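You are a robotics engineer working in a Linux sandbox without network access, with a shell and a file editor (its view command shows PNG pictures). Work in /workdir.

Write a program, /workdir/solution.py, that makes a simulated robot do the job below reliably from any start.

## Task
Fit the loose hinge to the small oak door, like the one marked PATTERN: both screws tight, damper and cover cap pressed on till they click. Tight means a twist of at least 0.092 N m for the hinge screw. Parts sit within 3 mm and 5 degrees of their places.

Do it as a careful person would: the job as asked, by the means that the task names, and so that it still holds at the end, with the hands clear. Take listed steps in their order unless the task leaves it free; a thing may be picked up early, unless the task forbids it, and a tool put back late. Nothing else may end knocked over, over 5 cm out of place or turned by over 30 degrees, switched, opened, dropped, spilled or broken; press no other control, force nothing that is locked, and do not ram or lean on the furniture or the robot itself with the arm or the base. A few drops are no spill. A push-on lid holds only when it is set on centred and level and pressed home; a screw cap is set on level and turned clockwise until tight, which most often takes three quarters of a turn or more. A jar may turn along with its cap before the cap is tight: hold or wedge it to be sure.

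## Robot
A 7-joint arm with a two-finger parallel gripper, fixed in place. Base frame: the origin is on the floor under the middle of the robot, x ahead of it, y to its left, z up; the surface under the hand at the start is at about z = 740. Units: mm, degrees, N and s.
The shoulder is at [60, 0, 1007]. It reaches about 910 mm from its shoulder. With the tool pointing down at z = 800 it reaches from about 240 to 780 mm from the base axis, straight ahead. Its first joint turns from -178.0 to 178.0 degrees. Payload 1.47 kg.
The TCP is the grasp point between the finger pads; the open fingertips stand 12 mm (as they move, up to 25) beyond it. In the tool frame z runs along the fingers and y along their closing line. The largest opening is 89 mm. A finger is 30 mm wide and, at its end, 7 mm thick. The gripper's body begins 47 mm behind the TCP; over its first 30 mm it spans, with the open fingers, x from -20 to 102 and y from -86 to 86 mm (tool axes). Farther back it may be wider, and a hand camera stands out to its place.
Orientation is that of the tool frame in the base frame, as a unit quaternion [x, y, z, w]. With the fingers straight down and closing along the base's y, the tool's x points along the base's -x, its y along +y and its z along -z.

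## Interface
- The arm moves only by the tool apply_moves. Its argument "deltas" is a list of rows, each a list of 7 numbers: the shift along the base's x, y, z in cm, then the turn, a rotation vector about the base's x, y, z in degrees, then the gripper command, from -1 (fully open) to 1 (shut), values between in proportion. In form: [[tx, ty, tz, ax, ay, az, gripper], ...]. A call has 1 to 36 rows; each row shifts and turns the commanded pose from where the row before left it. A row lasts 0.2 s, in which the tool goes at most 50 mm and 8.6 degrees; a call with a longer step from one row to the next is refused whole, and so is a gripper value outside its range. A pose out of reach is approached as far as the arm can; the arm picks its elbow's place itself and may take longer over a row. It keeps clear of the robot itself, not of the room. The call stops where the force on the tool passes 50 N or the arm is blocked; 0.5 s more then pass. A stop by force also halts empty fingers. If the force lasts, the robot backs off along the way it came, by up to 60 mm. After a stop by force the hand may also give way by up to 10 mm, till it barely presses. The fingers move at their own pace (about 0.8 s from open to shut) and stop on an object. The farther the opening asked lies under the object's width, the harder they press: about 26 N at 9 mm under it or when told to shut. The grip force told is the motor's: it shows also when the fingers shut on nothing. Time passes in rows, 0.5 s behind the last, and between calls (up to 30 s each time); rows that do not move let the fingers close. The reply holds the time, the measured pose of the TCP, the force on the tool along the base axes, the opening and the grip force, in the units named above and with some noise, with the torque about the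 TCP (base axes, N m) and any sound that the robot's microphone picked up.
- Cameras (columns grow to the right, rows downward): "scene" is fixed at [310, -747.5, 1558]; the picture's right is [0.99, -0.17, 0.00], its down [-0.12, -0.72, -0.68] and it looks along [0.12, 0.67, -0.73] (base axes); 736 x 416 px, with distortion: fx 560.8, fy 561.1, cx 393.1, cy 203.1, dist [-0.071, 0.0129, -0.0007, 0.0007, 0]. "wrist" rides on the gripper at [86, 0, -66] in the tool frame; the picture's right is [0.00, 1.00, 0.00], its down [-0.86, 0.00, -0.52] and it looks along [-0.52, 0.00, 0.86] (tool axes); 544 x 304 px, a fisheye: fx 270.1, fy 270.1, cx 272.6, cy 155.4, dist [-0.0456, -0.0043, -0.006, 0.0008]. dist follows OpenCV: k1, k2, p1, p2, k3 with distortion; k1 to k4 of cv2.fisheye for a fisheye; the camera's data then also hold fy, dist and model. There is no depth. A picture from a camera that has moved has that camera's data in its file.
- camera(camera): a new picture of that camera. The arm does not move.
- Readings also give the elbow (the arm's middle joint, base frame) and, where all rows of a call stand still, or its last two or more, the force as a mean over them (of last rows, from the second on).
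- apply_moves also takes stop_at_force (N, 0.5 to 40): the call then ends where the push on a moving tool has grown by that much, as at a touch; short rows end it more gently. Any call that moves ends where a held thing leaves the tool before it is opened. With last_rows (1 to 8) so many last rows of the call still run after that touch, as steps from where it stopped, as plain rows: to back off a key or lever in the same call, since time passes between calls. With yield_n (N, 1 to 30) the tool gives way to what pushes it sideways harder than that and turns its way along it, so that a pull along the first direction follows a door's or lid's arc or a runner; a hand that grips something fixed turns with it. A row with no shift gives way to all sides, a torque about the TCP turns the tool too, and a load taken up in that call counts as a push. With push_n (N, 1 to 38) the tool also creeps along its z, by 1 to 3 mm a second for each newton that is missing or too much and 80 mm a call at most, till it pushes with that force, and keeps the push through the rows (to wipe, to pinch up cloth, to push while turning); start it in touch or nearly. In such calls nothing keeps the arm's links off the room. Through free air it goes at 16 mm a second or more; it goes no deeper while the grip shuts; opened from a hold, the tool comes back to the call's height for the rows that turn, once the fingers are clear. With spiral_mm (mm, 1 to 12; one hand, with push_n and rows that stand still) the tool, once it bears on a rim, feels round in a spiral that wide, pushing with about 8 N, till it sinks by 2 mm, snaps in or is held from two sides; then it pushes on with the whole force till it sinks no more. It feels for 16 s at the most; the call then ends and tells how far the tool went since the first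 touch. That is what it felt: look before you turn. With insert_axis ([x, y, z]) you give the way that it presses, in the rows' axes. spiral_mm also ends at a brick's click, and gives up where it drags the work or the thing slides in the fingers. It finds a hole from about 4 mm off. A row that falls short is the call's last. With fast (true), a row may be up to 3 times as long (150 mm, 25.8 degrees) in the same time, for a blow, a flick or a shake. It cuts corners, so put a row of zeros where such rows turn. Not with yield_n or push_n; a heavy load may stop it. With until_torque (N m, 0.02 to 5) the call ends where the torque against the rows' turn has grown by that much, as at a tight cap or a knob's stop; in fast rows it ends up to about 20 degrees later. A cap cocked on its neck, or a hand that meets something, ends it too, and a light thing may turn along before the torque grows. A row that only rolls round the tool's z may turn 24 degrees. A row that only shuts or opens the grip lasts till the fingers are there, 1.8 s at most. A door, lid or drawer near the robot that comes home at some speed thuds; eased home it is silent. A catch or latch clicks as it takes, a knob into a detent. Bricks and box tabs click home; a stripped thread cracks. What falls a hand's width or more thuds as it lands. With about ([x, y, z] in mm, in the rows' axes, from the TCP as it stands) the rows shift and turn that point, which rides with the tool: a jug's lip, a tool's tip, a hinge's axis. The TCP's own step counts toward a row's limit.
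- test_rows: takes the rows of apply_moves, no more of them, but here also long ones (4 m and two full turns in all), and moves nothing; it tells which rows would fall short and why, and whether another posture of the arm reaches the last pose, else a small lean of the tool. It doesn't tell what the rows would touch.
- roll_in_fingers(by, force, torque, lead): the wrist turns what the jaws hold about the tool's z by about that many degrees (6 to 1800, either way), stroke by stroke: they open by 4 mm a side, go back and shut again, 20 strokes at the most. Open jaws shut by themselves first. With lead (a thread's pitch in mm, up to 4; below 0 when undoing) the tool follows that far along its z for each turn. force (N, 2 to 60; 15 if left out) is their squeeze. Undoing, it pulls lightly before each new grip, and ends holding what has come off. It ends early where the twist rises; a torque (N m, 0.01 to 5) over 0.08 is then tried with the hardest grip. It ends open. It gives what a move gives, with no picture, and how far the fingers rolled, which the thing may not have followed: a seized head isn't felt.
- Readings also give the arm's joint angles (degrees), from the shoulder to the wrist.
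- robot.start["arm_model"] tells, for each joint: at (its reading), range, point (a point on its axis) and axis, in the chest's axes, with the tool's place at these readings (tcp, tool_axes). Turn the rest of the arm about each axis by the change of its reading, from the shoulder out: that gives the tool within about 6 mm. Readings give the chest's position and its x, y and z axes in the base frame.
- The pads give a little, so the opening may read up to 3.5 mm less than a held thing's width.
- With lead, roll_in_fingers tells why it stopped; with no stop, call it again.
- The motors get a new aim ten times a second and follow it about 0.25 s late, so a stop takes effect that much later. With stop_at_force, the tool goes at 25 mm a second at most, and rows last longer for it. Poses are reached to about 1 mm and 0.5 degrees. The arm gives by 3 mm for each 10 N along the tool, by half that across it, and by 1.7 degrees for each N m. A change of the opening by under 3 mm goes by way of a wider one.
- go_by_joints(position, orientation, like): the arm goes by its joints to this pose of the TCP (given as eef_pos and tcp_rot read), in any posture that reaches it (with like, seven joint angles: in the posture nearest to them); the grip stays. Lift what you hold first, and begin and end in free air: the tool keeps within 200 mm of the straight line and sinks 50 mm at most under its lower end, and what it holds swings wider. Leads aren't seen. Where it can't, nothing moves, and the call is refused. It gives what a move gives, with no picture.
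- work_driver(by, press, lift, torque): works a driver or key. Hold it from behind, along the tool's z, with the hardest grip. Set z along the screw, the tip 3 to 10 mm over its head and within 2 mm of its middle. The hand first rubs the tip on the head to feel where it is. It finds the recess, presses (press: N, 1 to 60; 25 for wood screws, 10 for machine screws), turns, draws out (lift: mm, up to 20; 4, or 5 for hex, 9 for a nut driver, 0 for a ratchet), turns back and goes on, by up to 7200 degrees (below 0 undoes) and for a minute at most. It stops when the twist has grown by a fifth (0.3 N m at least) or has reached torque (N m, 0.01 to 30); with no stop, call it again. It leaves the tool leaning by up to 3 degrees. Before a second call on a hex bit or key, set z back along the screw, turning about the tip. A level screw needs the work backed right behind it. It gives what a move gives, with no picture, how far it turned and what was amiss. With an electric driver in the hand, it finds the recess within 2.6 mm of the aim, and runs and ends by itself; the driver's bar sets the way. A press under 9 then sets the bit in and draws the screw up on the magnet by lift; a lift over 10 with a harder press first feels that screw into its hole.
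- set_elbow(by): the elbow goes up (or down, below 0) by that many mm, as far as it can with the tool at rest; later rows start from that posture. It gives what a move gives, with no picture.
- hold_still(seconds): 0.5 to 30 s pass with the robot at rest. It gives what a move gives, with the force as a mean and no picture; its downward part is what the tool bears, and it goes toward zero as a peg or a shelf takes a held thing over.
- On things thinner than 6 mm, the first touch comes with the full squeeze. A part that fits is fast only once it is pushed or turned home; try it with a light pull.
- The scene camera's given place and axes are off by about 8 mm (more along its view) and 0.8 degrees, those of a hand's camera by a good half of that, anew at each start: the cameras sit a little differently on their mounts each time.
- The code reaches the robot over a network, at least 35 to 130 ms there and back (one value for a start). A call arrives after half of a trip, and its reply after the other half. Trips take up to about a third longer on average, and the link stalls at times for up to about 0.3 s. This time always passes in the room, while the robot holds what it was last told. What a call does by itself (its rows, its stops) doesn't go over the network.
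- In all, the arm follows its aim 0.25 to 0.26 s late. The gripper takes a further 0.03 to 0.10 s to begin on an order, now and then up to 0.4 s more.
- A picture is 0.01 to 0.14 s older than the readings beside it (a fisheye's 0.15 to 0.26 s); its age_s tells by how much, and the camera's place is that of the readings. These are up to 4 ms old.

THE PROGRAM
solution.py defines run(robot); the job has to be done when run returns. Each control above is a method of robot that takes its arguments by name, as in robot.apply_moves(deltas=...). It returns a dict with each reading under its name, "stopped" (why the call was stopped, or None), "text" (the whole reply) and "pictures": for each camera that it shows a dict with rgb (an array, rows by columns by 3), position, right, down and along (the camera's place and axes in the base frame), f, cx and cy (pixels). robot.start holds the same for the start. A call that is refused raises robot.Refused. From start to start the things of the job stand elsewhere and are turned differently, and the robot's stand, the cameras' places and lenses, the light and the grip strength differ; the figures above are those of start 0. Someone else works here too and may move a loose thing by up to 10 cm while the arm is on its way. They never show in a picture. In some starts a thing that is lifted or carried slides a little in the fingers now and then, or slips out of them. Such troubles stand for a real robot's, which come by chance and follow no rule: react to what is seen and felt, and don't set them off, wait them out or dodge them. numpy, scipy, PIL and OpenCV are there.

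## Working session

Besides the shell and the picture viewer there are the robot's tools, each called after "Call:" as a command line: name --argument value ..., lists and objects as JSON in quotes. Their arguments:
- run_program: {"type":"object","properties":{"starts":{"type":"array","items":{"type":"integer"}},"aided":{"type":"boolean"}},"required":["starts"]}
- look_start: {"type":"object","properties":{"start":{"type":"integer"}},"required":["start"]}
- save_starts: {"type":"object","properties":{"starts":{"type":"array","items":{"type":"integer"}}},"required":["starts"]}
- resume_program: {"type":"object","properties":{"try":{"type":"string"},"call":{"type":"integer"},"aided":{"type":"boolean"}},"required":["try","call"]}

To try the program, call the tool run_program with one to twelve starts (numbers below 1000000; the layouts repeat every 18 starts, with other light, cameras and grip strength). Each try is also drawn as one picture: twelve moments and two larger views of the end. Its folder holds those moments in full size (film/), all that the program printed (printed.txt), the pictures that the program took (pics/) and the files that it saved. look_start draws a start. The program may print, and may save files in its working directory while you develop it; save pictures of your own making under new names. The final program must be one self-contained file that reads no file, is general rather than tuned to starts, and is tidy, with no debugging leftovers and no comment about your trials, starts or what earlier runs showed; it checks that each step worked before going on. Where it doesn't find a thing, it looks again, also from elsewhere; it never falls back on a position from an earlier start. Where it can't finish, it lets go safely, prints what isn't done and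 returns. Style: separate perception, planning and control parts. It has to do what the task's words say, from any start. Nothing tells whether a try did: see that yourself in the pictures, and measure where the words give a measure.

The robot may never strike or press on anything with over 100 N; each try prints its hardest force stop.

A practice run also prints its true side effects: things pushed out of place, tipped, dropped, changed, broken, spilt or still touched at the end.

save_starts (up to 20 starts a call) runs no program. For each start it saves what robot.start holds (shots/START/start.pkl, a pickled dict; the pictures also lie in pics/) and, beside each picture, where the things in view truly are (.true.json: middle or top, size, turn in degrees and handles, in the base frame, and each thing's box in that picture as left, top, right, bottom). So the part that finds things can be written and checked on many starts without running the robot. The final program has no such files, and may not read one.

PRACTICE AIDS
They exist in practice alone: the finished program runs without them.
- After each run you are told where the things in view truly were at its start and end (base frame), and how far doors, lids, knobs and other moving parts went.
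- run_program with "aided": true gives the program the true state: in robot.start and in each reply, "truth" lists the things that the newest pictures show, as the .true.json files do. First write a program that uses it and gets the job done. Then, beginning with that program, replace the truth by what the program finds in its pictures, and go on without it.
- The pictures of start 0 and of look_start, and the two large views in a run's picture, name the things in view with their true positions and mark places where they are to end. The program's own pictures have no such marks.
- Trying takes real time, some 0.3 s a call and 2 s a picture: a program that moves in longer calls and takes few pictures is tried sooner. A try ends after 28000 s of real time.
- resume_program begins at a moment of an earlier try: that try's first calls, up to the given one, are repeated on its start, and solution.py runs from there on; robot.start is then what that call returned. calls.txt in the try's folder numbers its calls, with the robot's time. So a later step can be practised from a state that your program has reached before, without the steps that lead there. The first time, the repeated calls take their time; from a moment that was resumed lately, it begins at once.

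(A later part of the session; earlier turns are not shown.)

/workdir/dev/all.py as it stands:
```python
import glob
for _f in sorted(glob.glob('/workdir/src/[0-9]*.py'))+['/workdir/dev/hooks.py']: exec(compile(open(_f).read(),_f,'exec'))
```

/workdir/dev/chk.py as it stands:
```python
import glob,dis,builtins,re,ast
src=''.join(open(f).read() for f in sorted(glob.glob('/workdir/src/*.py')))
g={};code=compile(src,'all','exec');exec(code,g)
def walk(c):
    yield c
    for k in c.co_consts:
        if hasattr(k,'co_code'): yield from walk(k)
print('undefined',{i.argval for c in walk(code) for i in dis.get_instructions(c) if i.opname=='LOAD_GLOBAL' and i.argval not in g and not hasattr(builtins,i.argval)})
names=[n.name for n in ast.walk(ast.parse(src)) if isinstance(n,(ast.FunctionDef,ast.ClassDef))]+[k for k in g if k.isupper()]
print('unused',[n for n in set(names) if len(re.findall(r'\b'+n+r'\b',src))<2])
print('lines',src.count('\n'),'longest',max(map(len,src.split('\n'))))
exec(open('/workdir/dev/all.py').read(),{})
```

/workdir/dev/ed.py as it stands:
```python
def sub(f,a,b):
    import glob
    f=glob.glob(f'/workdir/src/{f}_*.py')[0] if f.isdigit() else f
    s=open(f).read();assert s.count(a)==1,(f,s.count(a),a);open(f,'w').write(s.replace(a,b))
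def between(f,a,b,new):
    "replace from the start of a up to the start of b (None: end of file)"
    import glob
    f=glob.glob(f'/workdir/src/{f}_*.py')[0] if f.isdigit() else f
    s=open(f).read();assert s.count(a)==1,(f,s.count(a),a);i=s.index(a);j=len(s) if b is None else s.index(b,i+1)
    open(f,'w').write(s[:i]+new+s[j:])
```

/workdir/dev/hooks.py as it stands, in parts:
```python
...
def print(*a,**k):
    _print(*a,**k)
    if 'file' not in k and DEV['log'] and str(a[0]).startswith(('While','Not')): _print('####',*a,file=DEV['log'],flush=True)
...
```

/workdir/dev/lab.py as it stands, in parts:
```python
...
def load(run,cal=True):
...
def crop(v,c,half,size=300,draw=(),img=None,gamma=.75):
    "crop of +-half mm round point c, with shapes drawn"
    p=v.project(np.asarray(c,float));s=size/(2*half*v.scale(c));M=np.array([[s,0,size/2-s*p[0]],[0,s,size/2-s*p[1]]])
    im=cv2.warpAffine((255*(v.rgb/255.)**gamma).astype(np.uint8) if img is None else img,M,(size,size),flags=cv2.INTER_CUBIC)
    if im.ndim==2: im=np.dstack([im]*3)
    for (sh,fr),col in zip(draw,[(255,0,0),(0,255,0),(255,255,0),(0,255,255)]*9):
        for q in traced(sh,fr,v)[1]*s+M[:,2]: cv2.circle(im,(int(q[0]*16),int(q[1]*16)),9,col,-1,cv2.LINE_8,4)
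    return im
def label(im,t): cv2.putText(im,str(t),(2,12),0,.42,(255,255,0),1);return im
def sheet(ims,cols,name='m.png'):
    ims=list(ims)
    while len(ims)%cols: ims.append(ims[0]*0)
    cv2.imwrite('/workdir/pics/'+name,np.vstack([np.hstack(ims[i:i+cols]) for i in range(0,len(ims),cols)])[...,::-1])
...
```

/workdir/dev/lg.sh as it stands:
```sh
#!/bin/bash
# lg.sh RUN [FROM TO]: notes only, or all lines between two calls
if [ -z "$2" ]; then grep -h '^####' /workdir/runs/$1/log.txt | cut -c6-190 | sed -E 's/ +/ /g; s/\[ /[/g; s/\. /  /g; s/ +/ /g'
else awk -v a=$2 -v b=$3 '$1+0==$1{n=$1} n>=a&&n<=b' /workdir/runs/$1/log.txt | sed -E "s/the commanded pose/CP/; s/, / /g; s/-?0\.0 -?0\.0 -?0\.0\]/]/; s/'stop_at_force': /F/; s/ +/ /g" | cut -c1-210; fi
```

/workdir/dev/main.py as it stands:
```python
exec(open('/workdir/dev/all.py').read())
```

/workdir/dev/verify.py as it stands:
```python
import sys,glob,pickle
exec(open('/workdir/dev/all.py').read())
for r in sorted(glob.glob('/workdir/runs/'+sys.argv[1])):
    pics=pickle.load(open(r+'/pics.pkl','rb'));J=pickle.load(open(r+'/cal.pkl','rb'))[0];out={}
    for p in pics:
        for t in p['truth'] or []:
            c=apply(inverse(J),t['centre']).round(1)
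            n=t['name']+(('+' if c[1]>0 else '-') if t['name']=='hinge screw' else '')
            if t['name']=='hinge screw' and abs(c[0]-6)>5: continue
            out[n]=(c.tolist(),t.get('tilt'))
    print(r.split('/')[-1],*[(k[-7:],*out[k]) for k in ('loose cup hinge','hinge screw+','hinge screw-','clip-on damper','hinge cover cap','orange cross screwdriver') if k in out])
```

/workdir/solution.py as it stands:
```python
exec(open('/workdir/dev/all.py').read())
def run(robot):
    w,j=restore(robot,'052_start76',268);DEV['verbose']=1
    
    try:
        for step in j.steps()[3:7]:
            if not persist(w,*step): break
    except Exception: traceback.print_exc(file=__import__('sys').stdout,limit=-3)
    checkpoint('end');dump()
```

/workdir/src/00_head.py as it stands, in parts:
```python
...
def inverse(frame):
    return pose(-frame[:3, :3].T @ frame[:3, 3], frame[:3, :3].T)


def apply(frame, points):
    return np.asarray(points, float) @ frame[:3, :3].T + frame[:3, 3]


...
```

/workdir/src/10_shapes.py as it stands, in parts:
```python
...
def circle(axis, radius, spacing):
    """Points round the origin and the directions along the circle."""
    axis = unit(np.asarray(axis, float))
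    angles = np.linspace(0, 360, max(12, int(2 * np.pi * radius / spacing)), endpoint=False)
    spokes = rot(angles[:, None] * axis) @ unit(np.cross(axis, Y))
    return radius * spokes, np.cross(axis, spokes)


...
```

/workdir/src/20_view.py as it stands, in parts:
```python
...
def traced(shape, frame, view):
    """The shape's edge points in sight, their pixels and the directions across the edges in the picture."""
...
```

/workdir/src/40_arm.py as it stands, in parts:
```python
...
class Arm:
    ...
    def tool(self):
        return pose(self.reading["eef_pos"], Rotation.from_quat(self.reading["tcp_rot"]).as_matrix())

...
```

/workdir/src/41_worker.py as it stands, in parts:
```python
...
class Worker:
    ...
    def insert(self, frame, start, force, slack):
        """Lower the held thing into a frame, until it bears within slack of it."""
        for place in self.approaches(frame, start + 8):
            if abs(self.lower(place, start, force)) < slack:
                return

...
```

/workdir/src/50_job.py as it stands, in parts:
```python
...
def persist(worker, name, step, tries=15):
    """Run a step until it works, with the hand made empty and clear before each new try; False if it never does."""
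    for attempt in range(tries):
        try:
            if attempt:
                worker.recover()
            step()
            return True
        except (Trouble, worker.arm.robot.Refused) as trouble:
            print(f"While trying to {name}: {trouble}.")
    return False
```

```bash
cd /workdir && dev/lg.sh 052_start79 98 104;  dev/lg.sh 052_start77 107 113; dev/lg.sh 052_start67 | grep -v 'lower screwdriver' | sed -n 22,75p
```

```text
98 156.5 go_by 1 [0 0 0 0 0 0] -> [-98.7 -102.1 124.2] hd -67 F [-0.8 -0.9 -0.3] Mz -0.02 gap 88.9 q [-27 10 -2 121 -2 56 39] 
99 157.3 apply 1 [0.0 0.0 0.0 ] -> [-98.4 -101.6 123.9] hd -67 F [0.13 -0.03 0.23] Mz -0.01 gap 88.9 q [-27 10 -2 121 -2 56 39] 
101 160.6 go_by 1 [0 0 0 0 0 0] -> [-128.1 -55.3 72.9] hd -153 F [-0.2 0.5 0.1] Mz -0.04 gap 88.9 q [-18 -1 -8 151 -34 18 158] 
102 161.4 apply 1 [0.0 0.0 0.0 ] -> [-128.5 -55.0 72.7] hd -153 F [-0.08 0.01 0.47] Mz -0.03 gap 88.9 q [-18 -1 -8 152 -34 18 158] 
104 165.4 go_by 1 [0 0 0 0 0 0] -> [-158.6 -56.4 123.1] hd -29 F [-0.4 -0.3 0.3] Mz 0.01 gap 88.9 q [-28 -18 -1 170 -3 -3 2] 
107 173.8 go_by 1 [0 0 0 0 0 0] -> [-73.2 11.4 121.5] hd -18 F [-0.4 0.8 -0.6] Mz 0.01 gap 88.8 q [26 14 1 133 0 2 0] 
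108 174.5 apply 1 [0.0 0.0 0.0 ] -> [-73.2 11.4 121.3] hd -18 F [0.22 -0.04 -0.08] Mz 0.0 gap 88.8 q [26 14 1 133 0 2 0] 
#### [109] examine hinge at [-36. -0. 36.] 1.92 [-0.1 0.1 -0.1] mid [-35.7 -0.3 36. ] true [-37.2 -0. 35.7] yaw -90 tilt 0
110 180.2 go_by 1 [0 0 0 0 0 0] -> [-155.4 -238.4 72.9] hd 83 F [0.5 0.6 1.0] Mz -0.01 gap 88.8 q [-2 31 3 105 17 30 -142] 
111 181.0 apply 1 [0.0 0.0 0.0 ] -> [-155.9 -238.2 72.7] hd 83 F [-0.06 0.14 -0.04] Mz 0.01 gap 88.8 q [-2 31 3 105 17 30 -142] 
113 186.0 go_by 1 [0 0 0 0 0 0] -> [-141.4 -231.8 75.0] hd -123 F [0.2 -1.1 -0.3] Mz 0.02 gap 88.8 q [4 37 -2 93 9 46 74] 
[198] grip screw (array([-0 , -6 , 18.5, -90 , 0 , 0 ]), 9, 12, -10)
[203] shows screw True 0.56 mid [-123.7 148.8 8.3] true [-123.3 149.2 7.8] yaw 174 tilt 0
[210] shows screw True 0.34 mid [5.6 24.9 52.4] true [5.8 24.2 53.8] yaw 5 tilt 1
[212] lower screw -1.1 [-0.1 -0.87] 
[215] bites True
[218] finger pitch 0 stroke 135
[233] proud 3.5
[240] proud 1.2
[240] == set the second screw clock 403.0 real 400
[252] examine screw at [-151 -152 8.] 1.91 [3 0 0.] mid [-150.8 -151.5 8.3] true [-150.1 -150.9 7.8] yaw -156 tilt 0
[252] grip screw (array([3 , -5.2, 18.5, -60 , 0 , -0 ]), 9, 12, -10)
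[256] shows screw True 0.52 mid [-150.8 -151.5 8.3] true [-150.1 -150.9 7.8] yaw -156 tilt 0
[263] shows screw False 0.13 mid [6.5 -23.6 52.1] true [7.8 -23.7 73.8] yaw -116 tilt 0
[267] hold screw change [-8.6 14.9 8.3 0.1 -2.5 -4.3] mid [-10.7 95.1 72.4] true [6.7 92.3 85.8] yaw -116 tilt 0
While trying to set the second screw: the screw has slid too far in the fingers.
[288] examine screw at [-187 -123 -3.] 1.60 [130 80 0.] mid [-188.8 -121.2 3.9] true [-189.1 -119.9 2.8] yaw -142 tilt 79
[288] grip screw None
[288] grip screw (array([-18.6, -0 , 15.3, 180 , 20 , -0 ]), 9, 12, 60)
[294] shows screw True 0.23 mid [-188.8 -121.2 3.9] true [-189.1 -119.9 2.8] yaw -142 tilt 79
[303] lower screw -0.5 [-0.77 -0.02] 
[315] examine screw at [-187 -123 8.] 1.91 [3 0 0.] mid [-188.7 -123 8.3] true [-188.1 -121.9 7.8] yaw -154 tilt 0
[315] grip screw (array([3 , -5.2, 18.5, -60 , 0 , -0 ]), 9, 12, -10)
[319] shows screw True 0.59 mid [-188.7 -123 8.3] true [-188.1 -121.9 7.8] yaw -154 tilt 0
[326] shows screw False 0.15 mid [6 -23.2 52.8] true [5.8 -23.8 73.8] yaw -79 tilt 0
[330] hold screw change [-8.6 15 8.2 0 0 -0 ] mid [-7.7 85.6 71.6] true [7.7 93.3 84.8] yaw -79 tilt 0
While trying to set the second screw: the screw has slid too far in the fingers.
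[336] lower screw -0.7 [0.84 -0.03] 
[348] examine screw at [-188 -122 8.] 1.83 [-3 0 0.] mid [-182.2 -106.4 8.3] true [-182.1 -105.9 7.8] yaw -38 tilt 0
[348] grip screw (array([4.2, -4.2, 18.5, -45 , 0 , -0 ]), 9, 12, -10)
[352] shows screw True 0.56 mid [-182.2 -106.4 8.3] true [-182.1 -105.9 7.8] yaw -38 tilt 0
[359] shows screw True 0.38 mid [7.5 -24 53.1] true [6.8 -23.7 52.8] yaw 0 tilt 2
[361] lower screw 0.6 [0.69 -0.37] 
[364] bites True
[367] finger pitch 0 stroke 112
[385] proud 3.6
[392] proud 2.1
[392] == tighten the screws clock 697.8 real 567
[403] examine screwdriver at [35 -130 93.] 1.64 [22.6 -0.9 -0.1] mid [34.5 -130.2 93 ] true [34.9 -129.7 92.8] yaw 0 tilt 1
[403] grip screwdriver (array([-1.8, 1.8, 139.7, -45 , -15 , -0 ]), 27, 18, 15)
[408] shows screwdriver True 0.75 mid [34.5 -130.2 93 ] true [34.9 -129.7 92.8] yaw 0 tilt 1
While trying to tighten the screws: the screwdriver slid back into its stand.
[434] examine screwdriver at [35 -130 126.] 1.61 [21 1.6 -0.2] mid [36.8 -129.1 93 ] true [36.9 -128.7 92.8] yaw 0 tilt 2
[434] grip screwdriver (array([-1.8, 1.8, 139.7, -45 , -15 , -0 ]), 27, 18, 15)
[439] shows screwdriver True 0.67 mid [36.8 -129.1 93 ] true [36.9 -128.7 92.8] yaw 0 tilt 2
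[447] shows screwdriver True 0.30 mid [7.9 23.4 135 ] true [7.8 23.3 128.8] yaw 39 tilt 0
[461] hold screwdriver change [0.4 -0.4 -6.1 -0 0 0 ] mid [7.2 92.6 137.1] true [6.7 93.3 137.8] yaw 39 tilt 0
[483] tight
[486] shows screwdriver True 0.49 mid [5.3 -23.8 134.8] true [4.8 -23.8 134.8] yaw 35 tilt 0
[510] tight
[510] == put the screwdriver back clock 954.6 real 736
[513] shows screwdriver True 0.90 mid [35.3 -130.6 160.8] true [34.9 -129.7 159.8] yaw 0 tilt 1
[529] examine screwdriver at [36 -130 94.] 1.61 [24.6 -0.5 -0 ] mid [35 -130.2 93 ] true [34.9 -129.7 92.8] yaw 0 tilt 0
[530] == measure the fixed hinge clock 985.8 real 757
[539] examine hinge at [-35 -0 36.] 1.69 [-0.6 0.5 0.6] mid [-35.4 -0 36 ] true [-36.2 0.2 35.8] yaw -90 tilt 0
```

```bash
cd /workdir && dev/lg.sh 052_start67 256 268;  dev/lg.sh 052_start67 319 331; cat > dev/t45.py <<'E'
import sys;sys.path.insert(0,'dev')
from lab import *
V,jig=load('runs/052_start67');ims=[]
for v in V:
    if v.p['call'] in (210,263,266,326,329,359):
        fr=v.tool@inverse(v.p['hold']);print(v.p['call'],[(apply(inverse(v.tool),t['centre']).round(1),t['tilt']) for t in v.truth if t['name']=='hinge screw'],apply(inverse(v.p['hold']),SCREW.middle))
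        ims.append(label(crop(v,fr[:3,3],35,400,[(SCREW,fr)]),v.p['call']))
sheet(ims,3)
E
python3 dev/t45.py
```

```text
257 426.5 apply 8 [0.0 0.0 -32.0 ] {F6} -> [-147.4 -156.3 33.8] hd -57 F [-0.2 0.5 0.6] Mz 0.01 gap 21.1 q [-48 43 -3 88 2 49 5] 
258 427.7 apply 1 [0.0 0.0 0.0 ] -> [-147.4 -156.4 33.8] hd -57 F [0.3 0.08 0.04] Mz 0.01 gap 8.7 q [-48 43 -3 88 2 49 5] 
259 429.1 apply 3 [0.0 0.0 12.0 ] -> [-147.4 -156.5 46.3] hd -57 F [-0.2 0.5 0.6] Mz 0.02 gap 8.7 q [-48 42 -3 88 2 51 5] 
260 432.6 apply 14 [159.5 131.4 40.5 -0.0 -0.1 47.1] -> [13.2 -24.6 86.5] hd -10 F [-0.1 -0.9 -0.4] Mz -0.02 gap 8.7 q [-38 46 9 74 -8 61 -18] 
261 433.6 apply 2 [0.0 0.0 -8.2 ] {F6} -> [12.3 -24.7 77.5] hd -10 F [0.5 0.2 -0.1] Mz 0.01 gap 8.2 q [-38 46 9 75 -8 60 -18] 
262 434.4 apply 1 [0.0 0.0 0.0 ] -> [12.3 -24.6 77.6] hd -10 F [-0.08 -0.25 0.12] Mz 0.0 gap 8.2 q [-38 46 9 75 -8 60 -18] 
#### [263] shows screw False 0.13 mid [ 6.5 -23.6 52.1] true [ 7.8 -23.7 73.8] yaw -116 tilt 0
264 437.0 apply 9 [0.5 116.5 11.4 ] -> [11.4 91.7 89.4] hd -10 F [0.4 0.5 0.2] Mz 0.03 gap 8.2 q [-31 34 10 93 -7 54 -9] 
265 437.8 apply 1 [0.0 0.0 0.0 ] -> [11.6 91.3 89.4] hd -10 F [0.02 -0.2 -0.06] Mz -0.02 gap 8.2 q [-31 34 10 93 -7 54 -9] 
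267 442.6 apply 29 [0.3 0.1 -55.1 -0.0 -0.1 -0.1] {F3} -> [13.8 91.6 55.9] hd -10 F [0.8 -0.9 0.9] Mz 0.01 gap 8.2 q [-31 38 10 94 -8 49 -8] ['stopped in row 20: force r']
#### [267] hold screw change [-8.6 14.9 8.3 0.1 -2.5 -4.3] mid [-10.7 95.1 72.4] true [ 6.7 92.3 85.8] yaw -116 tilt 0
268 443.7 apply 1 [0.0 0.0 10.0 ] -> [13.5 91.2 65.4] hd -10 F [-0.4 0.6 0.3] Mz 0.02 gap 8.2 q [-31 37 10 94 -7 50 -8] 
#### While trying to set the second screw: the screw has slid too far in the fingers.
320 524.4 apply 8 [0.0 0.0 -32.0 ] {F6} -> [-184.1 -128.0 33.7] hd -57 F [0.8 -0.3 -0.4] Mz 0.0 gap 20.8 q [-51 35 -1 102 1 44 5] 
321 525.6 apply 1 [0.0 0.0 0.0 ] -> [-184.3 -129.1 33.8] hd -57 F [0.11 -0.32 -0.01] Mz 0.04 gap 9.0 q [-51 35 -1 101 1 44 5] 
322 526.8 apply 3 [0.0 0.0 12.0 ] -> [-184.9 -127.9 45.6] hd -57 F [0.1 0.1 0.3] Mz 0.01 gap 9.0 q [-50 34 -1 102 1 45 5] 
323 530.7 apply 16 [198.1 107.3 39.5 0.0 0.1 84.6] -> [12.6 -20.2 84.4] hd 28 F [-0.3 -0.1 0.7] Mz -0.01 gap 9.0 q [-42 46 15 75 -12 60 -53] 
324 531.7 apply 2 [0.0 0.0 -7.2 ] {F6} -> [12.4 -19.8 77.9] hd 28 F [0.4 -0.2 0.3] Mz 0.02 gap 8.3 q [-42 46 15 76 -13 60 -53] 
325 532.5 apply 1 [0.0 0.0 0.0 ] -> [12.5 -19.7 78.3] hd 28 F [-0.17 -0.17 0.12] Mz -0.06 gap 8.3 q [-42 46 15 76 -13 60 -53] 
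#### [326] shows screw False 0.15 mid [ 6. -23.2 52.8] true [ 5.8 -23.8 73.8] yaw -79 tilt 0
327 535.2 apply 9 [0.5 116.5 11.4 ] -> [14.2 97.3 89.3] hd 28 F [0.4 0.2 -0.2] Mz 0.03 gap 8.3 q [-37 36 19 93 -13 54 -42] 
328 536.0 apply 1 [0.0 0.0 0.0 ] -> [14.3 97.0 88.9] hd 28 F [-0.08 -0.1 -0.28] Mz 0.02 gap 8.3 q [-37 36 19 93 -13 54 -42] 
330 540.8 apply 29 [-0.6 -0.5 -54.8 -0.1 -0.0 0.0] {F3} -> [12.6 96.3 56.0] hd 28 F [-0.1 0.7 -0.2] Mz 0.03 gap 8.3 q [-37 38 17 94 -14 50 -41] ['stopped in row 20: force r']
#### [330] hold screw change [-8.6 15. 8.2 0. 0. -0. ] mid [-7.7 85.6 71.6] true [ 7.7 93.3 84.8] yaw -79 tilt 0
331 541.8 apply 1 [0.0 0.0 10.0 ] -> [12.3 96.6 65.6] hd 28 F [-0.3 0.3 0.1] Mz 0.03 gap 8.3 q [-37 37 18 94 -14 51 -41] 
#### While trying to set the second screw: the screw has slid too far in the fingers.
210 [(array([-156.1, -180.2,   70. ]), 0), (array([-6.4,  0.2, 23.7]), 1)] [-5.73  0.   25.13]
263 [(array([-4.6, -0.1,  3.8]), 0), (array([-14. , -47.1,  46.9]), 0)] [-5.96 -0.   25.5 ]
266 [(array([-5. , -0.2,  3.6]), 0), (array([ 6.7, 66.9, 58.5]), 0)] [-5.96 -0.   25.5 ]
326 [(array([-7.8,  0.4,  4.5]), 0), (array([ 15.2, -41.7,  47.4]), 0)] [-7.48  0.   25.51]
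329 [(array([-7.6,  0.2,  4.1]), 0), (array([-40.3,  61.2,  57.9]), 0)] [-7.48  0.   25.51]
359 [(array([-6.5, -0.2, 25.3]), 2), (array([-15. , -47.4,  47.3]), 0)] [-5.83  0.   24.99]
```

View /workdir/pics/m.png

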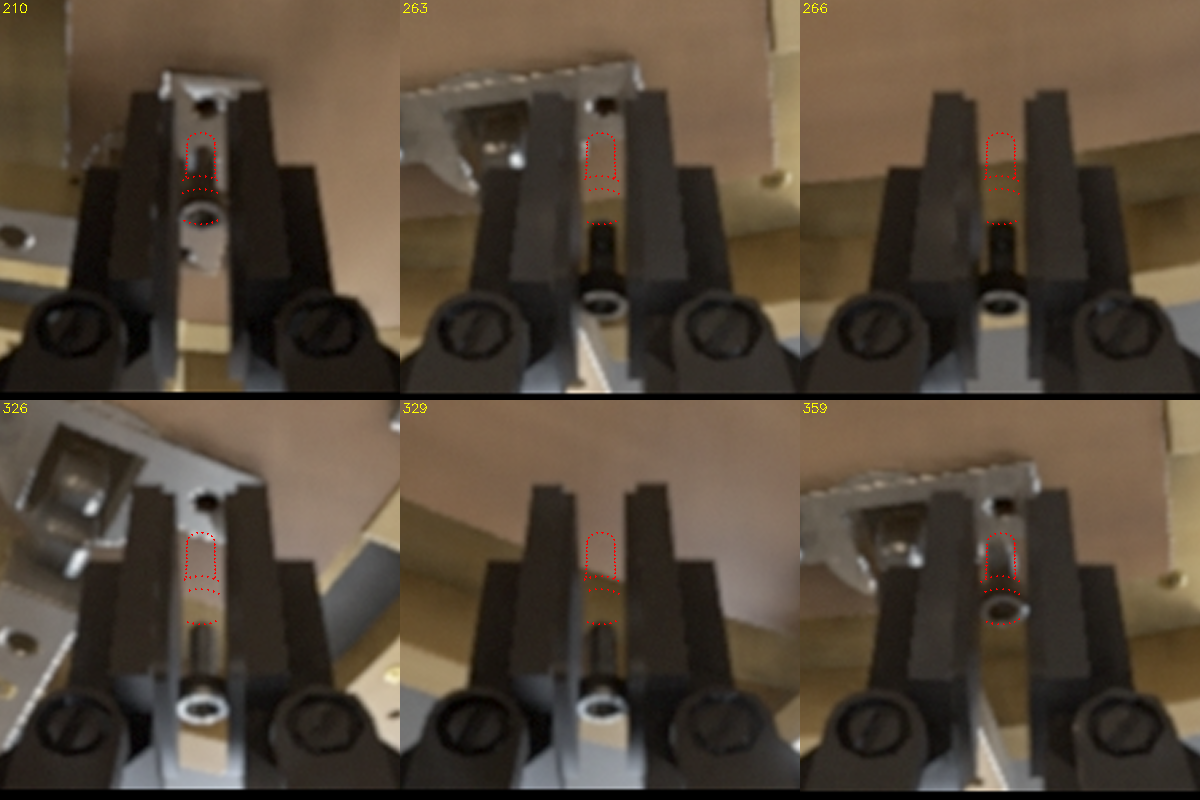

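```bash
cd /workdir && python3 - <<'E'
import sys;sys.path.insert(0,'dev')
from ed import *
sub('50','''        except (Trouble, worker.arm.robot.Refused) as trouble:
''','''        except (Trouble, worker.arm.robot.Refused, ValueError) as trouble:   # the last where the pictures allow no fit
''')
E
python3 dev/chk.py; cp dev/main.py solution.py
```

```text
undefined set()
unused []
lines 1897 longest 134
```

Call:
run_program --starts '[80,81,82,83,84,85,86,87,88,89,90,91]' --aided true

```text
start 80: the program ran to its end; ended at 780 s after 400 calls; force stops 0; side effects: none; picture: runs/056_start80/film.png
truly, at the start (base frame, mm): loose cup hinge middle [48.0, 646.0, 761.0], turned 170.0 degrees; hinge screw middle [581.0, 426.0, 748.0], turned -157.0 degrees; clip-on damper middle [210.0, 484.0, 750.0], turned 27.0 degrees; hinge cover cap middle [110.0, 496.0, 746.0], turned 173.0 degrees
truly, at the end (base frame, mm): loose cup hinge middle [375.0, 568.0, 776.0], turned 0.0 degrees; hinge screw middle [351.0, 611.0, 768.0], turned -166.0 degrees; hinge screw middle [399.0, 611.0, 768.0], turned 146.0 degrees; clip-on damper middle [375.0, 582.0, 795.0], turned 0.0 degrees; hinge cover cap middle [375.0, 535.0, 791.0], turned 0.0 degrees
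The hinge is fitted.

start 81: the program ran to its end; ended at 772 s after 390 calls; force stops 0; side effects: none; picture: runs/056_start81/film.png
truly, at the start (base frame, mm): loose cup hinge middle [469.0, -124.0, 751.0], turned -23.0 degrees; hinge screw middle [492.0, -454.0, 748.0], turned -72.0 degrees; hinge screw middle [440.0, -196.0, 748.0], turned 167.0 degrees; clip-on damper middle [456.0, 48.0, 750.0], turned 107.0 degrees; hinge cover cap middle [552.0, 89.0, 746.0], turned 24.0 degrees
truly, at the end (base frame, mm): loose cup hinge middle [568.0, -275.0, 776.0], turned -89.0 degrees; hinge screw middle [610.0, -299.0, 768.0], turned -101.0 degrees; hinge screw middle [611.0, -251.0, 768.0], turned -167.0 degrees; clip-on damper middle [582.0, -275.0, 795.0], turned -89.0 degrees; hinge cover cap middle [535.0, -276.0, 791.0], turned 91.0 degrees
The hinge is fitted.

start 82: the program ran to its end; ended at 838 s after 429 calls; force stops 0; side effects: none; picture: runs/056_start82/film.png
truly, at the start (base frame, mm): loose cup hinge middle [352.0, -51.0, 751.0], turned -33.0 degrees; hinge screw middle [395.0, -155.0, 748.0], turned -116.0 degrees; hinge screw middle [637.0, -317.0, 748.0], turned -38.0 degrees; clip-on damper middle [417.0, 163.0, 750.0], turned -32.0 degrees; hinge cover cap middle [486.0, 184.0, 746.0], turned -177.0 degrees
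truly, at the end (base frame, mm): loose cup hinge middle [518.0, -175.0, 776.0], turned -90.0 degrees; hinge screw middle [560.0, -151.0, 768.0], turned -96.0 degrees; hinge screw middle [561.0, -199.0, 768.0], turned -84.0 degrees; clip-on damper middle [532.0, -175.0, 795.0], turned -90.0 degrees; hinge cover cap middle [485.0, -175.0, 791.0], turned 90.0 degrees
The hinge is fitted.

start 83: the program ran to its end; ended at 751 s after 388 calls; force stops 0; side effects: none; picture: runs/056_start83/film.png
truly, at the start (base frame, mm): loose cup hinge middle [641.0, 53.0, 762.0], turned 30.0 degrees; hinge screw middle [561.0, -466.0, 748.0], turned 83.0 degrees; hinge screw middle [451.0, -465.0, 748.0], turned 40.0 degrees; clip-on damper middle [394.0, -200.0, 750.0], turned 167.0 degrees; hinge cover cap middle [401.0, -108.0, 746.0], turned -116.0 degrees; orange cross screwdriver middle [639.0, -405.0, 833.0], turned 0.0 degrees; yellow plug middle [612.0, -491.0, 746.0], turned -176.0 degrees; red plug middle [613.0, -550.0, 746.0], turned -135.0 degrees
truly, at the end (base frame, mm): loose cup hinge middle [568.0, -275.0, 776.0], turned -90.0 degrees; hinge screw middle [610.0, -299.0, 768.0], turned 51.0 degrees; hinge screw middle [610.0, -251.0, 768.0], turned 82.0 degrees; clip-on damper middle [581.0, -275.0, 795.0], turned -91.0 degrees; hinge cover cap middle [534.0, -274.0, 791.0], turned -90.0 degrees; orange cross screwdriver middle [641.0, -406.0, 833.0], turned 0.0 degrees; yellow plug middle [612.0, -491.0, 746.0], turned -176.0 degrees; red plug middle [613.0, -550.0, 746.0], turned -135.0 degrees
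The hinge is fitted.

start 84: the program ran to its end; ended at 899 s after 470 calls; force stops 0; side effects: none; picture: runs/056_start84/film.png
truly, at the start (base frame, mm): loose cup hinge middle [623.0, 222.0, 753.0], turned 28.0 degrees; hinge screw middle [397.0, -189.0, 748.0], turned 120.0 degrees; clip-on damper middle [432.0, 8.0, 750.0], turned 148.0 degrees; hinge cover cap middle [756.0, 160.0, 746.0], turned 14.0 degrees; orange cross screwdriver middle [589.0, -255.0, 833.0], turned 0.0 degrees; yellow plug middle [562.0, -341.0, 746.0], turned -176.0 degrees; red plug middle [563.0, -400.0, 746.0], turned -135.0 degrees; red link lead middle [505.0, -512.0, 743.0]; red plug middle [566.0, -624.0, 746.0], turned 143.0 degrees
truly, at the end (base frame, mm): loose cup hinge middle [518.0, -125.0, 776.0], turned -90.0 degrees; clip-on damper middle [532.0, -125.0, 795.0], turned -90.0 degrees; hinge cover cap middle [485.0, -125.0, 791.0], turned 90.0 degrees; orange cross screwdriver middle [589.0, -254.0, 833.0], turned 0.0 degrees; yellow plug middle [562.0, -341.0, 746.0], turned -176.0 degrees; red plug middle [563.0, -400.0, 746.0], turned -135.0 degrees; red link lead middle [505.0, -512.0, 743.0]; red plug middle [566.0, -624.0, 746.0], turned 143.0 degrees
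While trying to press the cover cap on: it slipped out of the fingers.
The hinge is fitted.

start 85: the program ran to its end; ended at 800 s after 387 calls; force stops 0; side effects: none; picture: runs/056_start85/film.png
truly, at the start (base frame, mm): loose cup hinge middle [631.0, 17.0, 755.0], turned -38.0 degrees; hinge screw middle [454.0, -476.0, 748.0], turned -156.0 degrees; hinge screw middle [481.0, -176.0, 748.0], turned 174.0 degrees; clip-on damper middle [529.0, -11.0, 750.0], turned 73.0 degrees; hinge cover cap middle [417.0, -149.0, 746.0], turned -116.0 degrees; orange cross screwdriver middle [639.0, -455.0, 833.0], turned 0.0 degrees
truly, at the end (base frame, mm): loose cup hinge middle [568.0, -325.0, 776.0], turned -90.0 degrees; hinge screw middle [610.0, -349.0, 768.0], turned 176.0 degrees; hinge screw middle [611.0, -301.0, 768.0], turned 171.0 degrees; clip-on damper middle [582.0, -325.0, 795.0], turned -90.0 degrees; hinge cover cap middle [535.0, -325.0, 791.0], turned 90.0 degrees; orange cross screwdriver middle [640.0, -455.0, 833.0], turned 0.0 degrees
The hinge is fitted.

start 86: the program ran to its end; ended at 835 s after 421 calls; force stops 0; side effects: none; picture: runs/056_start86/film.png
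truly, at the start (base frame, mm): loose cup hinge middle [546.0, -471.0, 755.0], turned 169.0 degrees; hinge screw middle [159.0, -527.0, 748.0], turned -144.0 degrees; clip-on damper middle [270.0, -419.0, 750.0], turned 9.0 degrees; hinge cover cap middle [200.0, -356.0, 746.0], turned -88.0 degrees
truly, at the end (base frame, mm): loose cup hinge middle [208.0, -596.0, 776.0], turned -135.0 degrees; hinge screw middle [254.0, -609.0, 768.0], turned 60.0 degrees; clip-on damper middle [217.0, -606.0, 795.0], turned -135.0 degrees; hinge cover cap middle [184.0, -573.0, 791.0], turned -135.0 degrees
The hinge is fitted.

start 87: the program ran to its end; ended at 2015 s after 1023 calls; force stops 0; side effects: none; picture: runs/056_start87/film.png
truly, at the start (base frame, mm): loose cup hinge middle [703.0, 130.0, 751.0], turned -116.0 degrees; hinge screw middle [603.0, -425.0, 748.0], turned 60.0 degrees; hinge screw middle [465.0, -314.0, 748.0], turned -111.0 degrees; clip-on damper middle [441.0, -60.0, 750.0], turned 106.0 degrees; hinge cover cap middle [660.0, 6.0, 746.0], turned 137.0 degrees
truly, at the end (base frame, mm): loose cup hinge middle [667.0, -288.0, 776.0], turned -45.0 degrees; hinge screw middle [714.0, -275.0, 768.0], turned 58.0 degrees; hinge screw middle [680.0, -241.0, 768.0], turned -45.0 degrees; clip-on damper middle [677.0, -278.0, 795.0], turned -45.0 degrees; hinge cover cap middle [644.0, -312.0, 791.0], turned -45.0 degrees
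While trying to seat the hinge: it slipped out of the fingers.
While trying to tighten the screws: the screwdriver does not go into place.
The hinge is fitted.

start 88: the program ran to its end; ended at 839 s after 435 calls; force stops 0; side effects: none; picture: runs/056_start88/film.png
truly, at the start (base frame, mm): loose cup hinge middle [404.0, 147.0, 751.0], turned -64.0 degrees; hinge screw middle [416.0, -209.0, 748.0], turned 72.0 degrees; hinge screw middle [746.0, -62.0, 748.0], turned -86.0 degrees; clip-on damper middle [517.0, 302.0, 750.0], turned 180.0 degrees; hinge cover cap middle [698.0, 357.0, 746.0], turned -85.0 degrees; orange cross screwdriver middle [589.0, -155.0, 833.0], turned 0.0 degrees; yellow plug middle [562.0, -241.0, 746.0], turned -176.0 degrees; red plug middle [563.0, -300.0, 746.0], turned -135.0 degrees; red link lead middle [505.0, -412.0, 743.0]
truly, at the end (base frame, mm): loose cup hinge middle [518.0, -24.0, 776.0], turned -91.0 degrees; clip-on damper middle [532.0, -25.0, 795.0], turned -90.0 degrees; hinge cover cap middle [485.0, -24.0, 791.0], turned -91.0 degrees; orange cross screwdriver middle [591.0, -156.0, 833.0], turned 0.0 degrees; yellow plug middle [562.0, -241.0, 746.0], turned -176.0 degrees; red plug middle [563.0, -300.0, 746.0], turned -135.0 degrees; red link lead middle [505.0, -412.0, 743.0]
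The hinge is fitted.

start 89: the program ran to its end; ended at 795 s after 395 calls; force stops 0; side effects: none; picture: runs/056_start89/film.png
truly, at the start (base frame, mm): loose cup hinge middle [794.0, 131.0, 751.0], turned 122.0 degrees; clip-on damper middle [465.0, 101.0, 750.0], turned -150.0 degrees; hinge cover cap middle [509.0, 207.0, 746.0], turned -30.0 degrees; orange cross screwdriver middle [589.0, -305.0, 833.0], turned 0.0 degrees; yellow plug middle [562.0, -391.0, 746.0], turned -176.0 degrees; red plug middle [563.0, -450.0, 746.0], turned -135.0 degrees; red link lead middle [505.0, -562.0, 743.0]
truly, at the end (base frame, mm): loose cup hinge middle [518.0, -174.0, 776.0], turned -90.0 degrees; clip-on damper middle [532.0, -174.0, 795.0], turned -90.0 degrees; hinge cover cap middle [485.0, -174.0, 791.0], turned -91.0 degrees; orange cross screwdriver middle [590.0, -306.0, 833.0], turned 0.0 degrees; yellow plug middle [562.0, -391.0, 746.0], turned -176.0 degrees; red plug middle [563.0, -450.0, 746.0], turned -135.0 degrees; red link lead middle [505.0, -562.0, 743.0]
The hinge is fitted.

start 90: the program ran to its end; ended at 781 s after 417 calls; force stops 0; side effects: none; picture: runs/056_start90/film.png
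truly, at the start (base frame, mm): loose cup hinge middle [778.0, 46.0, 752.0], turned 144.0 degrees; clip-on damper middle [378.0, -204.0, 750.0], turned 170.0 degrees; hinge cover cap middle [430.0, -141.0, 746.0], turned 5.0 degrees
truly, at the end (base frame, mm): loose cup hinge middle [568.0, -325.0, 776.0], turned -90.0 degrees; clip-on damper middle [582.0, -325.0, 795.0], turned -90.0 degrees; hinge cover cap middle [535.0, -325.0, 791.0], turned 90.0 degrees
The hinge is fitted.

start 91: the program ran to its end; ended at 765 s after 393 calls; force stops 0; side effects: none; picture: runs/056_start91/film.png
truly, at the start (base frame, mm): loose cup hinge middle [502.0, 500.0, 762.0], turned -85.0 degrees; hinge screw middle [614.0, 143.0, 748.0], turned -26.0 degrees; hinge screw middle [696.0, 10.0, 748.0], turned -110.0 degrees; clip-on damper middle [523.0, 163.0, 750.0], turned 126.0 degrees; hinge cover cap middle [413.0, 383.0, 746.0], turned -48.0 degrees; orange cross screwdriver middle [809.0, 165.0, 833.0], turned 45.0 degrees
truly, at the end (base frame, mm): loose cup hinge middle [667.0, 207.0, 776.0], turned -45.0 degrees; hinge screw middle [680.0, 254.0, 768.0], turned 163.0 degrees; hinge screw middle [714.0, 220.0, 768.0], turned -147.0 degrees; clip-on damper middle [676.0, 217.0, 795.0], turned -45.0 degrees; hinge cover cap middle [643.0, 184.0, 791.0], turned 135.0 degrees; orange cross screwdriver middle [809.0, 165.0, 833.0], turned 45.0 degrees
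The hinge is fitted.
```

```bash
cd /workdir; python3 dev/verify.py '056_*' | sed 's/, / /g; s/\.0//g'; dev/lg.sh 056_start87 | awk '/lower screwdriver/{printf "%s ", $4; next} {print}' | sed -n '/== tighten/,/== check/p'
```

```text
056_start80 ('p hinge' [-36.6 -0.3 35.7] 0) (' screw+' [6.4 23.7 27.7] 0) (' screw-' [6.4 -24.3 27.7] 0) (' damper' [-22.6 -0.3 54.7] 0) ('ver cap' [-69.6 -0.3 50.7] 0) ('wdriver' [34.5 -131.2 92.7] 2)
056_start81 ('p hinge' [-36.4 0.2 36.1] 0) (' screw+' [6.6 24.2 28.1] 0) (' screw-' [5.6 -23.8 28.1] 0) (' damper' [-22.4 0.2 55.1] 0) ('ver cap' [-69.4 -0.8 51.1] 0) ('wdriver' [34.6 -129.9 93.1] 1)
056_start82 ('p hinge' [-36.5 0.3 36] 0) (' screw+' [5.5 24.3 28] 0) (' screw-' [6.5 -23.7 28] 0) (' damper' [-22.5 0.3 55] 0) ('ver cap' [-69.5 0.3 51] 0) ('wdriver' [36.5 -129.7 93] 1)
056_start83 ('p hinge' [-36 -0.3 36.2] 0) (' screw+' [6 23.7 28.2] 0) (' screw-' [6 -24.3 28.2] 0) (' damper' [-23 -0.3 55.2] 0) ('ver cap' [-70 0.7 51.2] 0) ('wdriver' [37 -131.3 93.2] 1)
056_start84 ('p hinge' [-36.4 0.2 35.7] 0) (' screw+' [6.6 24.3 27.7] 0) (' screw-' [6.6 -23.7 27.7] 0) (' damper' [-22.4 0.2 54.7] 0) ('ver cap' [-69.4 0.2 50.7] 0) ('wdriver' [34.7 -128.7 92.7] 1)
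056_start85 ('p hinge' [-36.6 0.3 35.9] 0) (' screw+' [6.4 24.3 27.9] 0) (' screw-' [5.4 -23.7 27.9] 0) (' damper' [-22.6 0.3 54.9] 0) ('ver cap' [-69.6 0.3 50.9] 0) ('wdriver' [35.4 -129.7 92.9] 0)
056_start86 ('p hinge' [-36.1 0.3 36.1] 0) (' screw+' [5.6 23.6 28.1] 0) (' screw-' [6.3 -23.8 28.1] 0) (' damper' [-22.7 -0.4 55.1] 0) ('ver cap' [-69.3 -0.4 51.1] 0) ('wdriver' [37.4 -131.3 93.1] 2)
056_start87 ('p hinge' [-36.2 0.2 36] 0) (' screw+' [6.2 24.3 28] 0) (' screw-' [6.3 -23.8 28] 0) (' damper' [-22 0.2 55] 0) ('ver cap' [-69.4 -0.6 51] 0) ('wdriver' [35.4 -127.7 93] 2)
056_start88 ('p hinge' [-36.6 1 35.9] 0) (' screw+' [6.4 24 27.9] 0) (' screw-' [6.4 -24 27.9] 0) (' damper' [-22.6 -0 54.9] 0) ('ver cap' [-69.6 1 50.9] 0) ('wdriver' [36.4 -131 92.9] 1)
056_start89 ('p hinge' [-36.3 1.2 36] 0) (' screw+' [6.7 24.2 28] 0) (' screw-' [5.8 -23.8 28] 0) (' damper' [-22.3 1.2 55] 0) ('ver cap' [-69.3 1.2 51] 0) ('wdriver' [35.8 -130.7 93] 1)
056_start90 ('p hinge' [-36.4 -0.1 35.9] 0) (' screw+' [6.6 23.9 27.9] 0) (' screw-' [5.6 -24.1 27.9] 0) (' damper' [-22.4 -0.1 54.9] 0) ('ver cap' [-69.4 -0.1 50.9] 0) ('wdriver' [34.6 -130.1 92.9] 1)
056_start91 ('p hinge' [-36.2 -0.1 36] 0) (' screw+' [6.3 24 28] 0) (' screw-' [6.3 -24.1 28] 0) (' damper' [-22.7 0.6 55] 0) ('ver cap' [-69.4 0.6 51] 0) ('wdriver' [34.6 -130.1 93] 1)
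[368] == tighten the screws clock 705.7 real 767
[379] examine screwdriver at [36 -130 93.] 1.64 [23.6 -0.8 -0.3] mid [34.6 -129.9 93 ] true [34.7 -129.9 93 ] yaw 0 tilt 1
[379] grip screwdriver (array([0 , 5 , 138.7, -90 , -30 , 0 ]), 27, 18, 30)
[384] shows screwdriver True 1.03 mid [34.6 -129.9 93 ] true [34.7 -129.9 93 ] yaw 0 tilt 1
[392] shows screwdriver True 0.37 mid [5.8 24.1 135.1] true [6.2 24.3 135 ] yaw 45 tilt 0
3.1 1.6 2.2 5.2 3.5 6.0 4.8 [419] tight
[422] shows screwdriver True 0.40 mid [6.1 -24.6 135.2] true [4.9 -23.8 130 ] yaw 45 tilt 0
7.6 7.6 7.8 7.7 7.4 [436] hold screwdriver change [0.5 16.3 -7.3 -0 -0 8 ] mid [1.7 95.3 133.7] true [4.7 93.6 135 ] yaw 45 tilt 0
-4.3 -4.5 -5.6 -5.2 -5.5 -5.2 -5.4 -5.3 -5.1 -5.2 -5.3 -5.4 -4.9 -5.4 -3.6 -5.3 -3.1 -1.4 -1.5 -1.3 5.5 7.8 5.8 7.8 5.8 7.7 5.7 7.4 5.2 [530] hold screwdriver change [-0.5 -1.8 -11.4 -0 0 -1 ] mid [4.8 90.7 130.1] true [9 89.3 129 ] yaw 45 tilt 11
-3.2 -3.2 -3.2 -3.3 -3.2 -3.3 -3.3 -3.2 -3.3 -3.4 -3.4 -3.3 -3.3 -3.3 -3.1 -3.4 -3.2 -3.5 -3.3 -3.6 -3.2 -3.1 -3.4 -3.1 -3.2 -3.1 -3.2 -3.4 -3.3 -3.5 -3.4 -3.3 -3.4 -1.4 0.3 0.3 0.7 0.8 0.8 -1.2 2.7 4.9 3.1 5.6 3.0 While trying to tighten the screws: the screwdriver does not go into place.
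[682] shows screwdriver True 0.61 mid [37.1 -130.4 161.6] true [38.2 -132 154 ] yaw 0 tilt 10
60.7 60.6 60.7 60.7 60.6 [696] hold screwdriver change [-0 1.4 -7.2 -0 0 0 ] mid [7.4 94.8 135.1] true [8.2 91.4 134 ] yaw 0 tilt 10
55.1 55.4 55.1 55.0 54.9 55.1 55.1 55.1 54.8 55.3 55.0 55.3 55.1 55.1 55.3 55.1 55.2 55.3 54.9 55.0 55.2 -5.8 [777] examine screwdriver at [39 -139 87.] 1.14 [-70.2 57 0 ] mid [23.6 -45.2 33.4] true [50.9 -120.6 90 ] yaw 27 tilt 127
[789] cands screwdriver 1.56 [51 -120 89.] 0.79 [-21 -94 -1.] 0.77 [54 -115 -5.]
[800] examine screwdriver at [51 -120 89.] 1.47 [-69.2 53.5 180 ] mid [51.3 -120.5 88 ] true [50.9 -120.6 90 ] yaw 27 tilt 127
[800] grip screwdriver None
[800] grip screwdriver (array([-17.6, -0 , 147.8, 180 , 70 , -0 ]), 27, 18, -58)
[805] shows screwdriver True 0.73 mid [51.3 -120.5 88 ] true [50.9 -120.6 90 ] yaw 27 tilt 127
[809] REFUSED go_by_joints it found no way there; nothing moved
[813] shows screwdriver True 0.64 mid [35.7 -130 161.3] true [34.7 -129.9 160 ] yaw -127 tilt 0
49.2 49.3 49.1 49.2 49.1 [830] hold screwdriver change [-0.6 0.5 -1.7 -0 0 -0 ] mid [5.7 92.5 140.6] true [5.4 92.8 141 ] yaw -132 tilt 1
47.5 47.6 47.3 47.3 -0.7 [861] examine screwdriver at [36 -130 92.] 1.64 [25.2 0.4 -1.5] mid [35.2 -128.3 93 ] true [35.4 -127.7 93 ] yaw -133 tilt 2
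[861] grip screwdriver (array([0 , 5 , 138.7, -90 , -30 , 0 ]), 27, 18, 30)
[866] shows screwdriver True 1.03 mid [35.2 -128.3 93 ] true [35.4 -127.7 93 ] yaw -133 tilt 2
[874] shows screwdriver True 0.36 mid [6.1 -23.6 134.4] true [5.6 -23.1 134 ] yaw -91 tilt 0
1.9 3.7 7.1 6.7 [890] tight
[890] == put the screwdriver back clock 1819.7 real 1439
[893] shows screwdriver True 0.54 mid [34.7 -130 160.9] true [34.7 -129.9 154 ] yaw -135 tilt 0
54.6 53.8 54.4 44.5 44.3 [910] hold screwdriver change [-0.5 2.4 3.1 -0 -0 1 ] mid [5.6 93.1 145.6] true [6.1 93.6 146 ] yaw -135 tilt 0
46.9 46.7 -0.5 [935] examine screwdriver at [35 -130 92.] 1.63 [24.1 0.2 -1.7] mid [34.9 -128.2 93 ] true [35.4 -127.7 93 ] yaw -135 tilt 2
[936] == check the fixed hinge clock 1891.8 real 1479
```

```bash
cd /workdir && grep -h 'hold screwdriver' runs/0[345]*/log.txt | cut -c6-150 | sed -E 's/ +/ /g' | wc -l; cat > dev/t46.py <<'E'
import sys;sys.path.insert(0,'dev')
from lab import *
V,jig=load('runs/056_start87');ims=[]
for v in V:
    if v.p['call'] in (392,435,529,695):
        fr=v.tool@inverse(v.p['hold'])
        im=cv2.resize((255*(v.rgb/255.)**.75).astype(np.uint8)[:,130:420],None,fx=2,fy=2,interpolation=cv2.INTER_CUBIC)
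        for q in (traced(DRIVER,fr,v)[1]-(130,0))*2+.5: cv2.circle(im,(int(q[0]*16),int(q[1]*16)),9,(0,255,0),-1,cv2.LINE_8,4)
        ims.append(label(im,v.p['call']))
sheet(ims,2)
E
python3 dev/t46.py
```

```text
56
```

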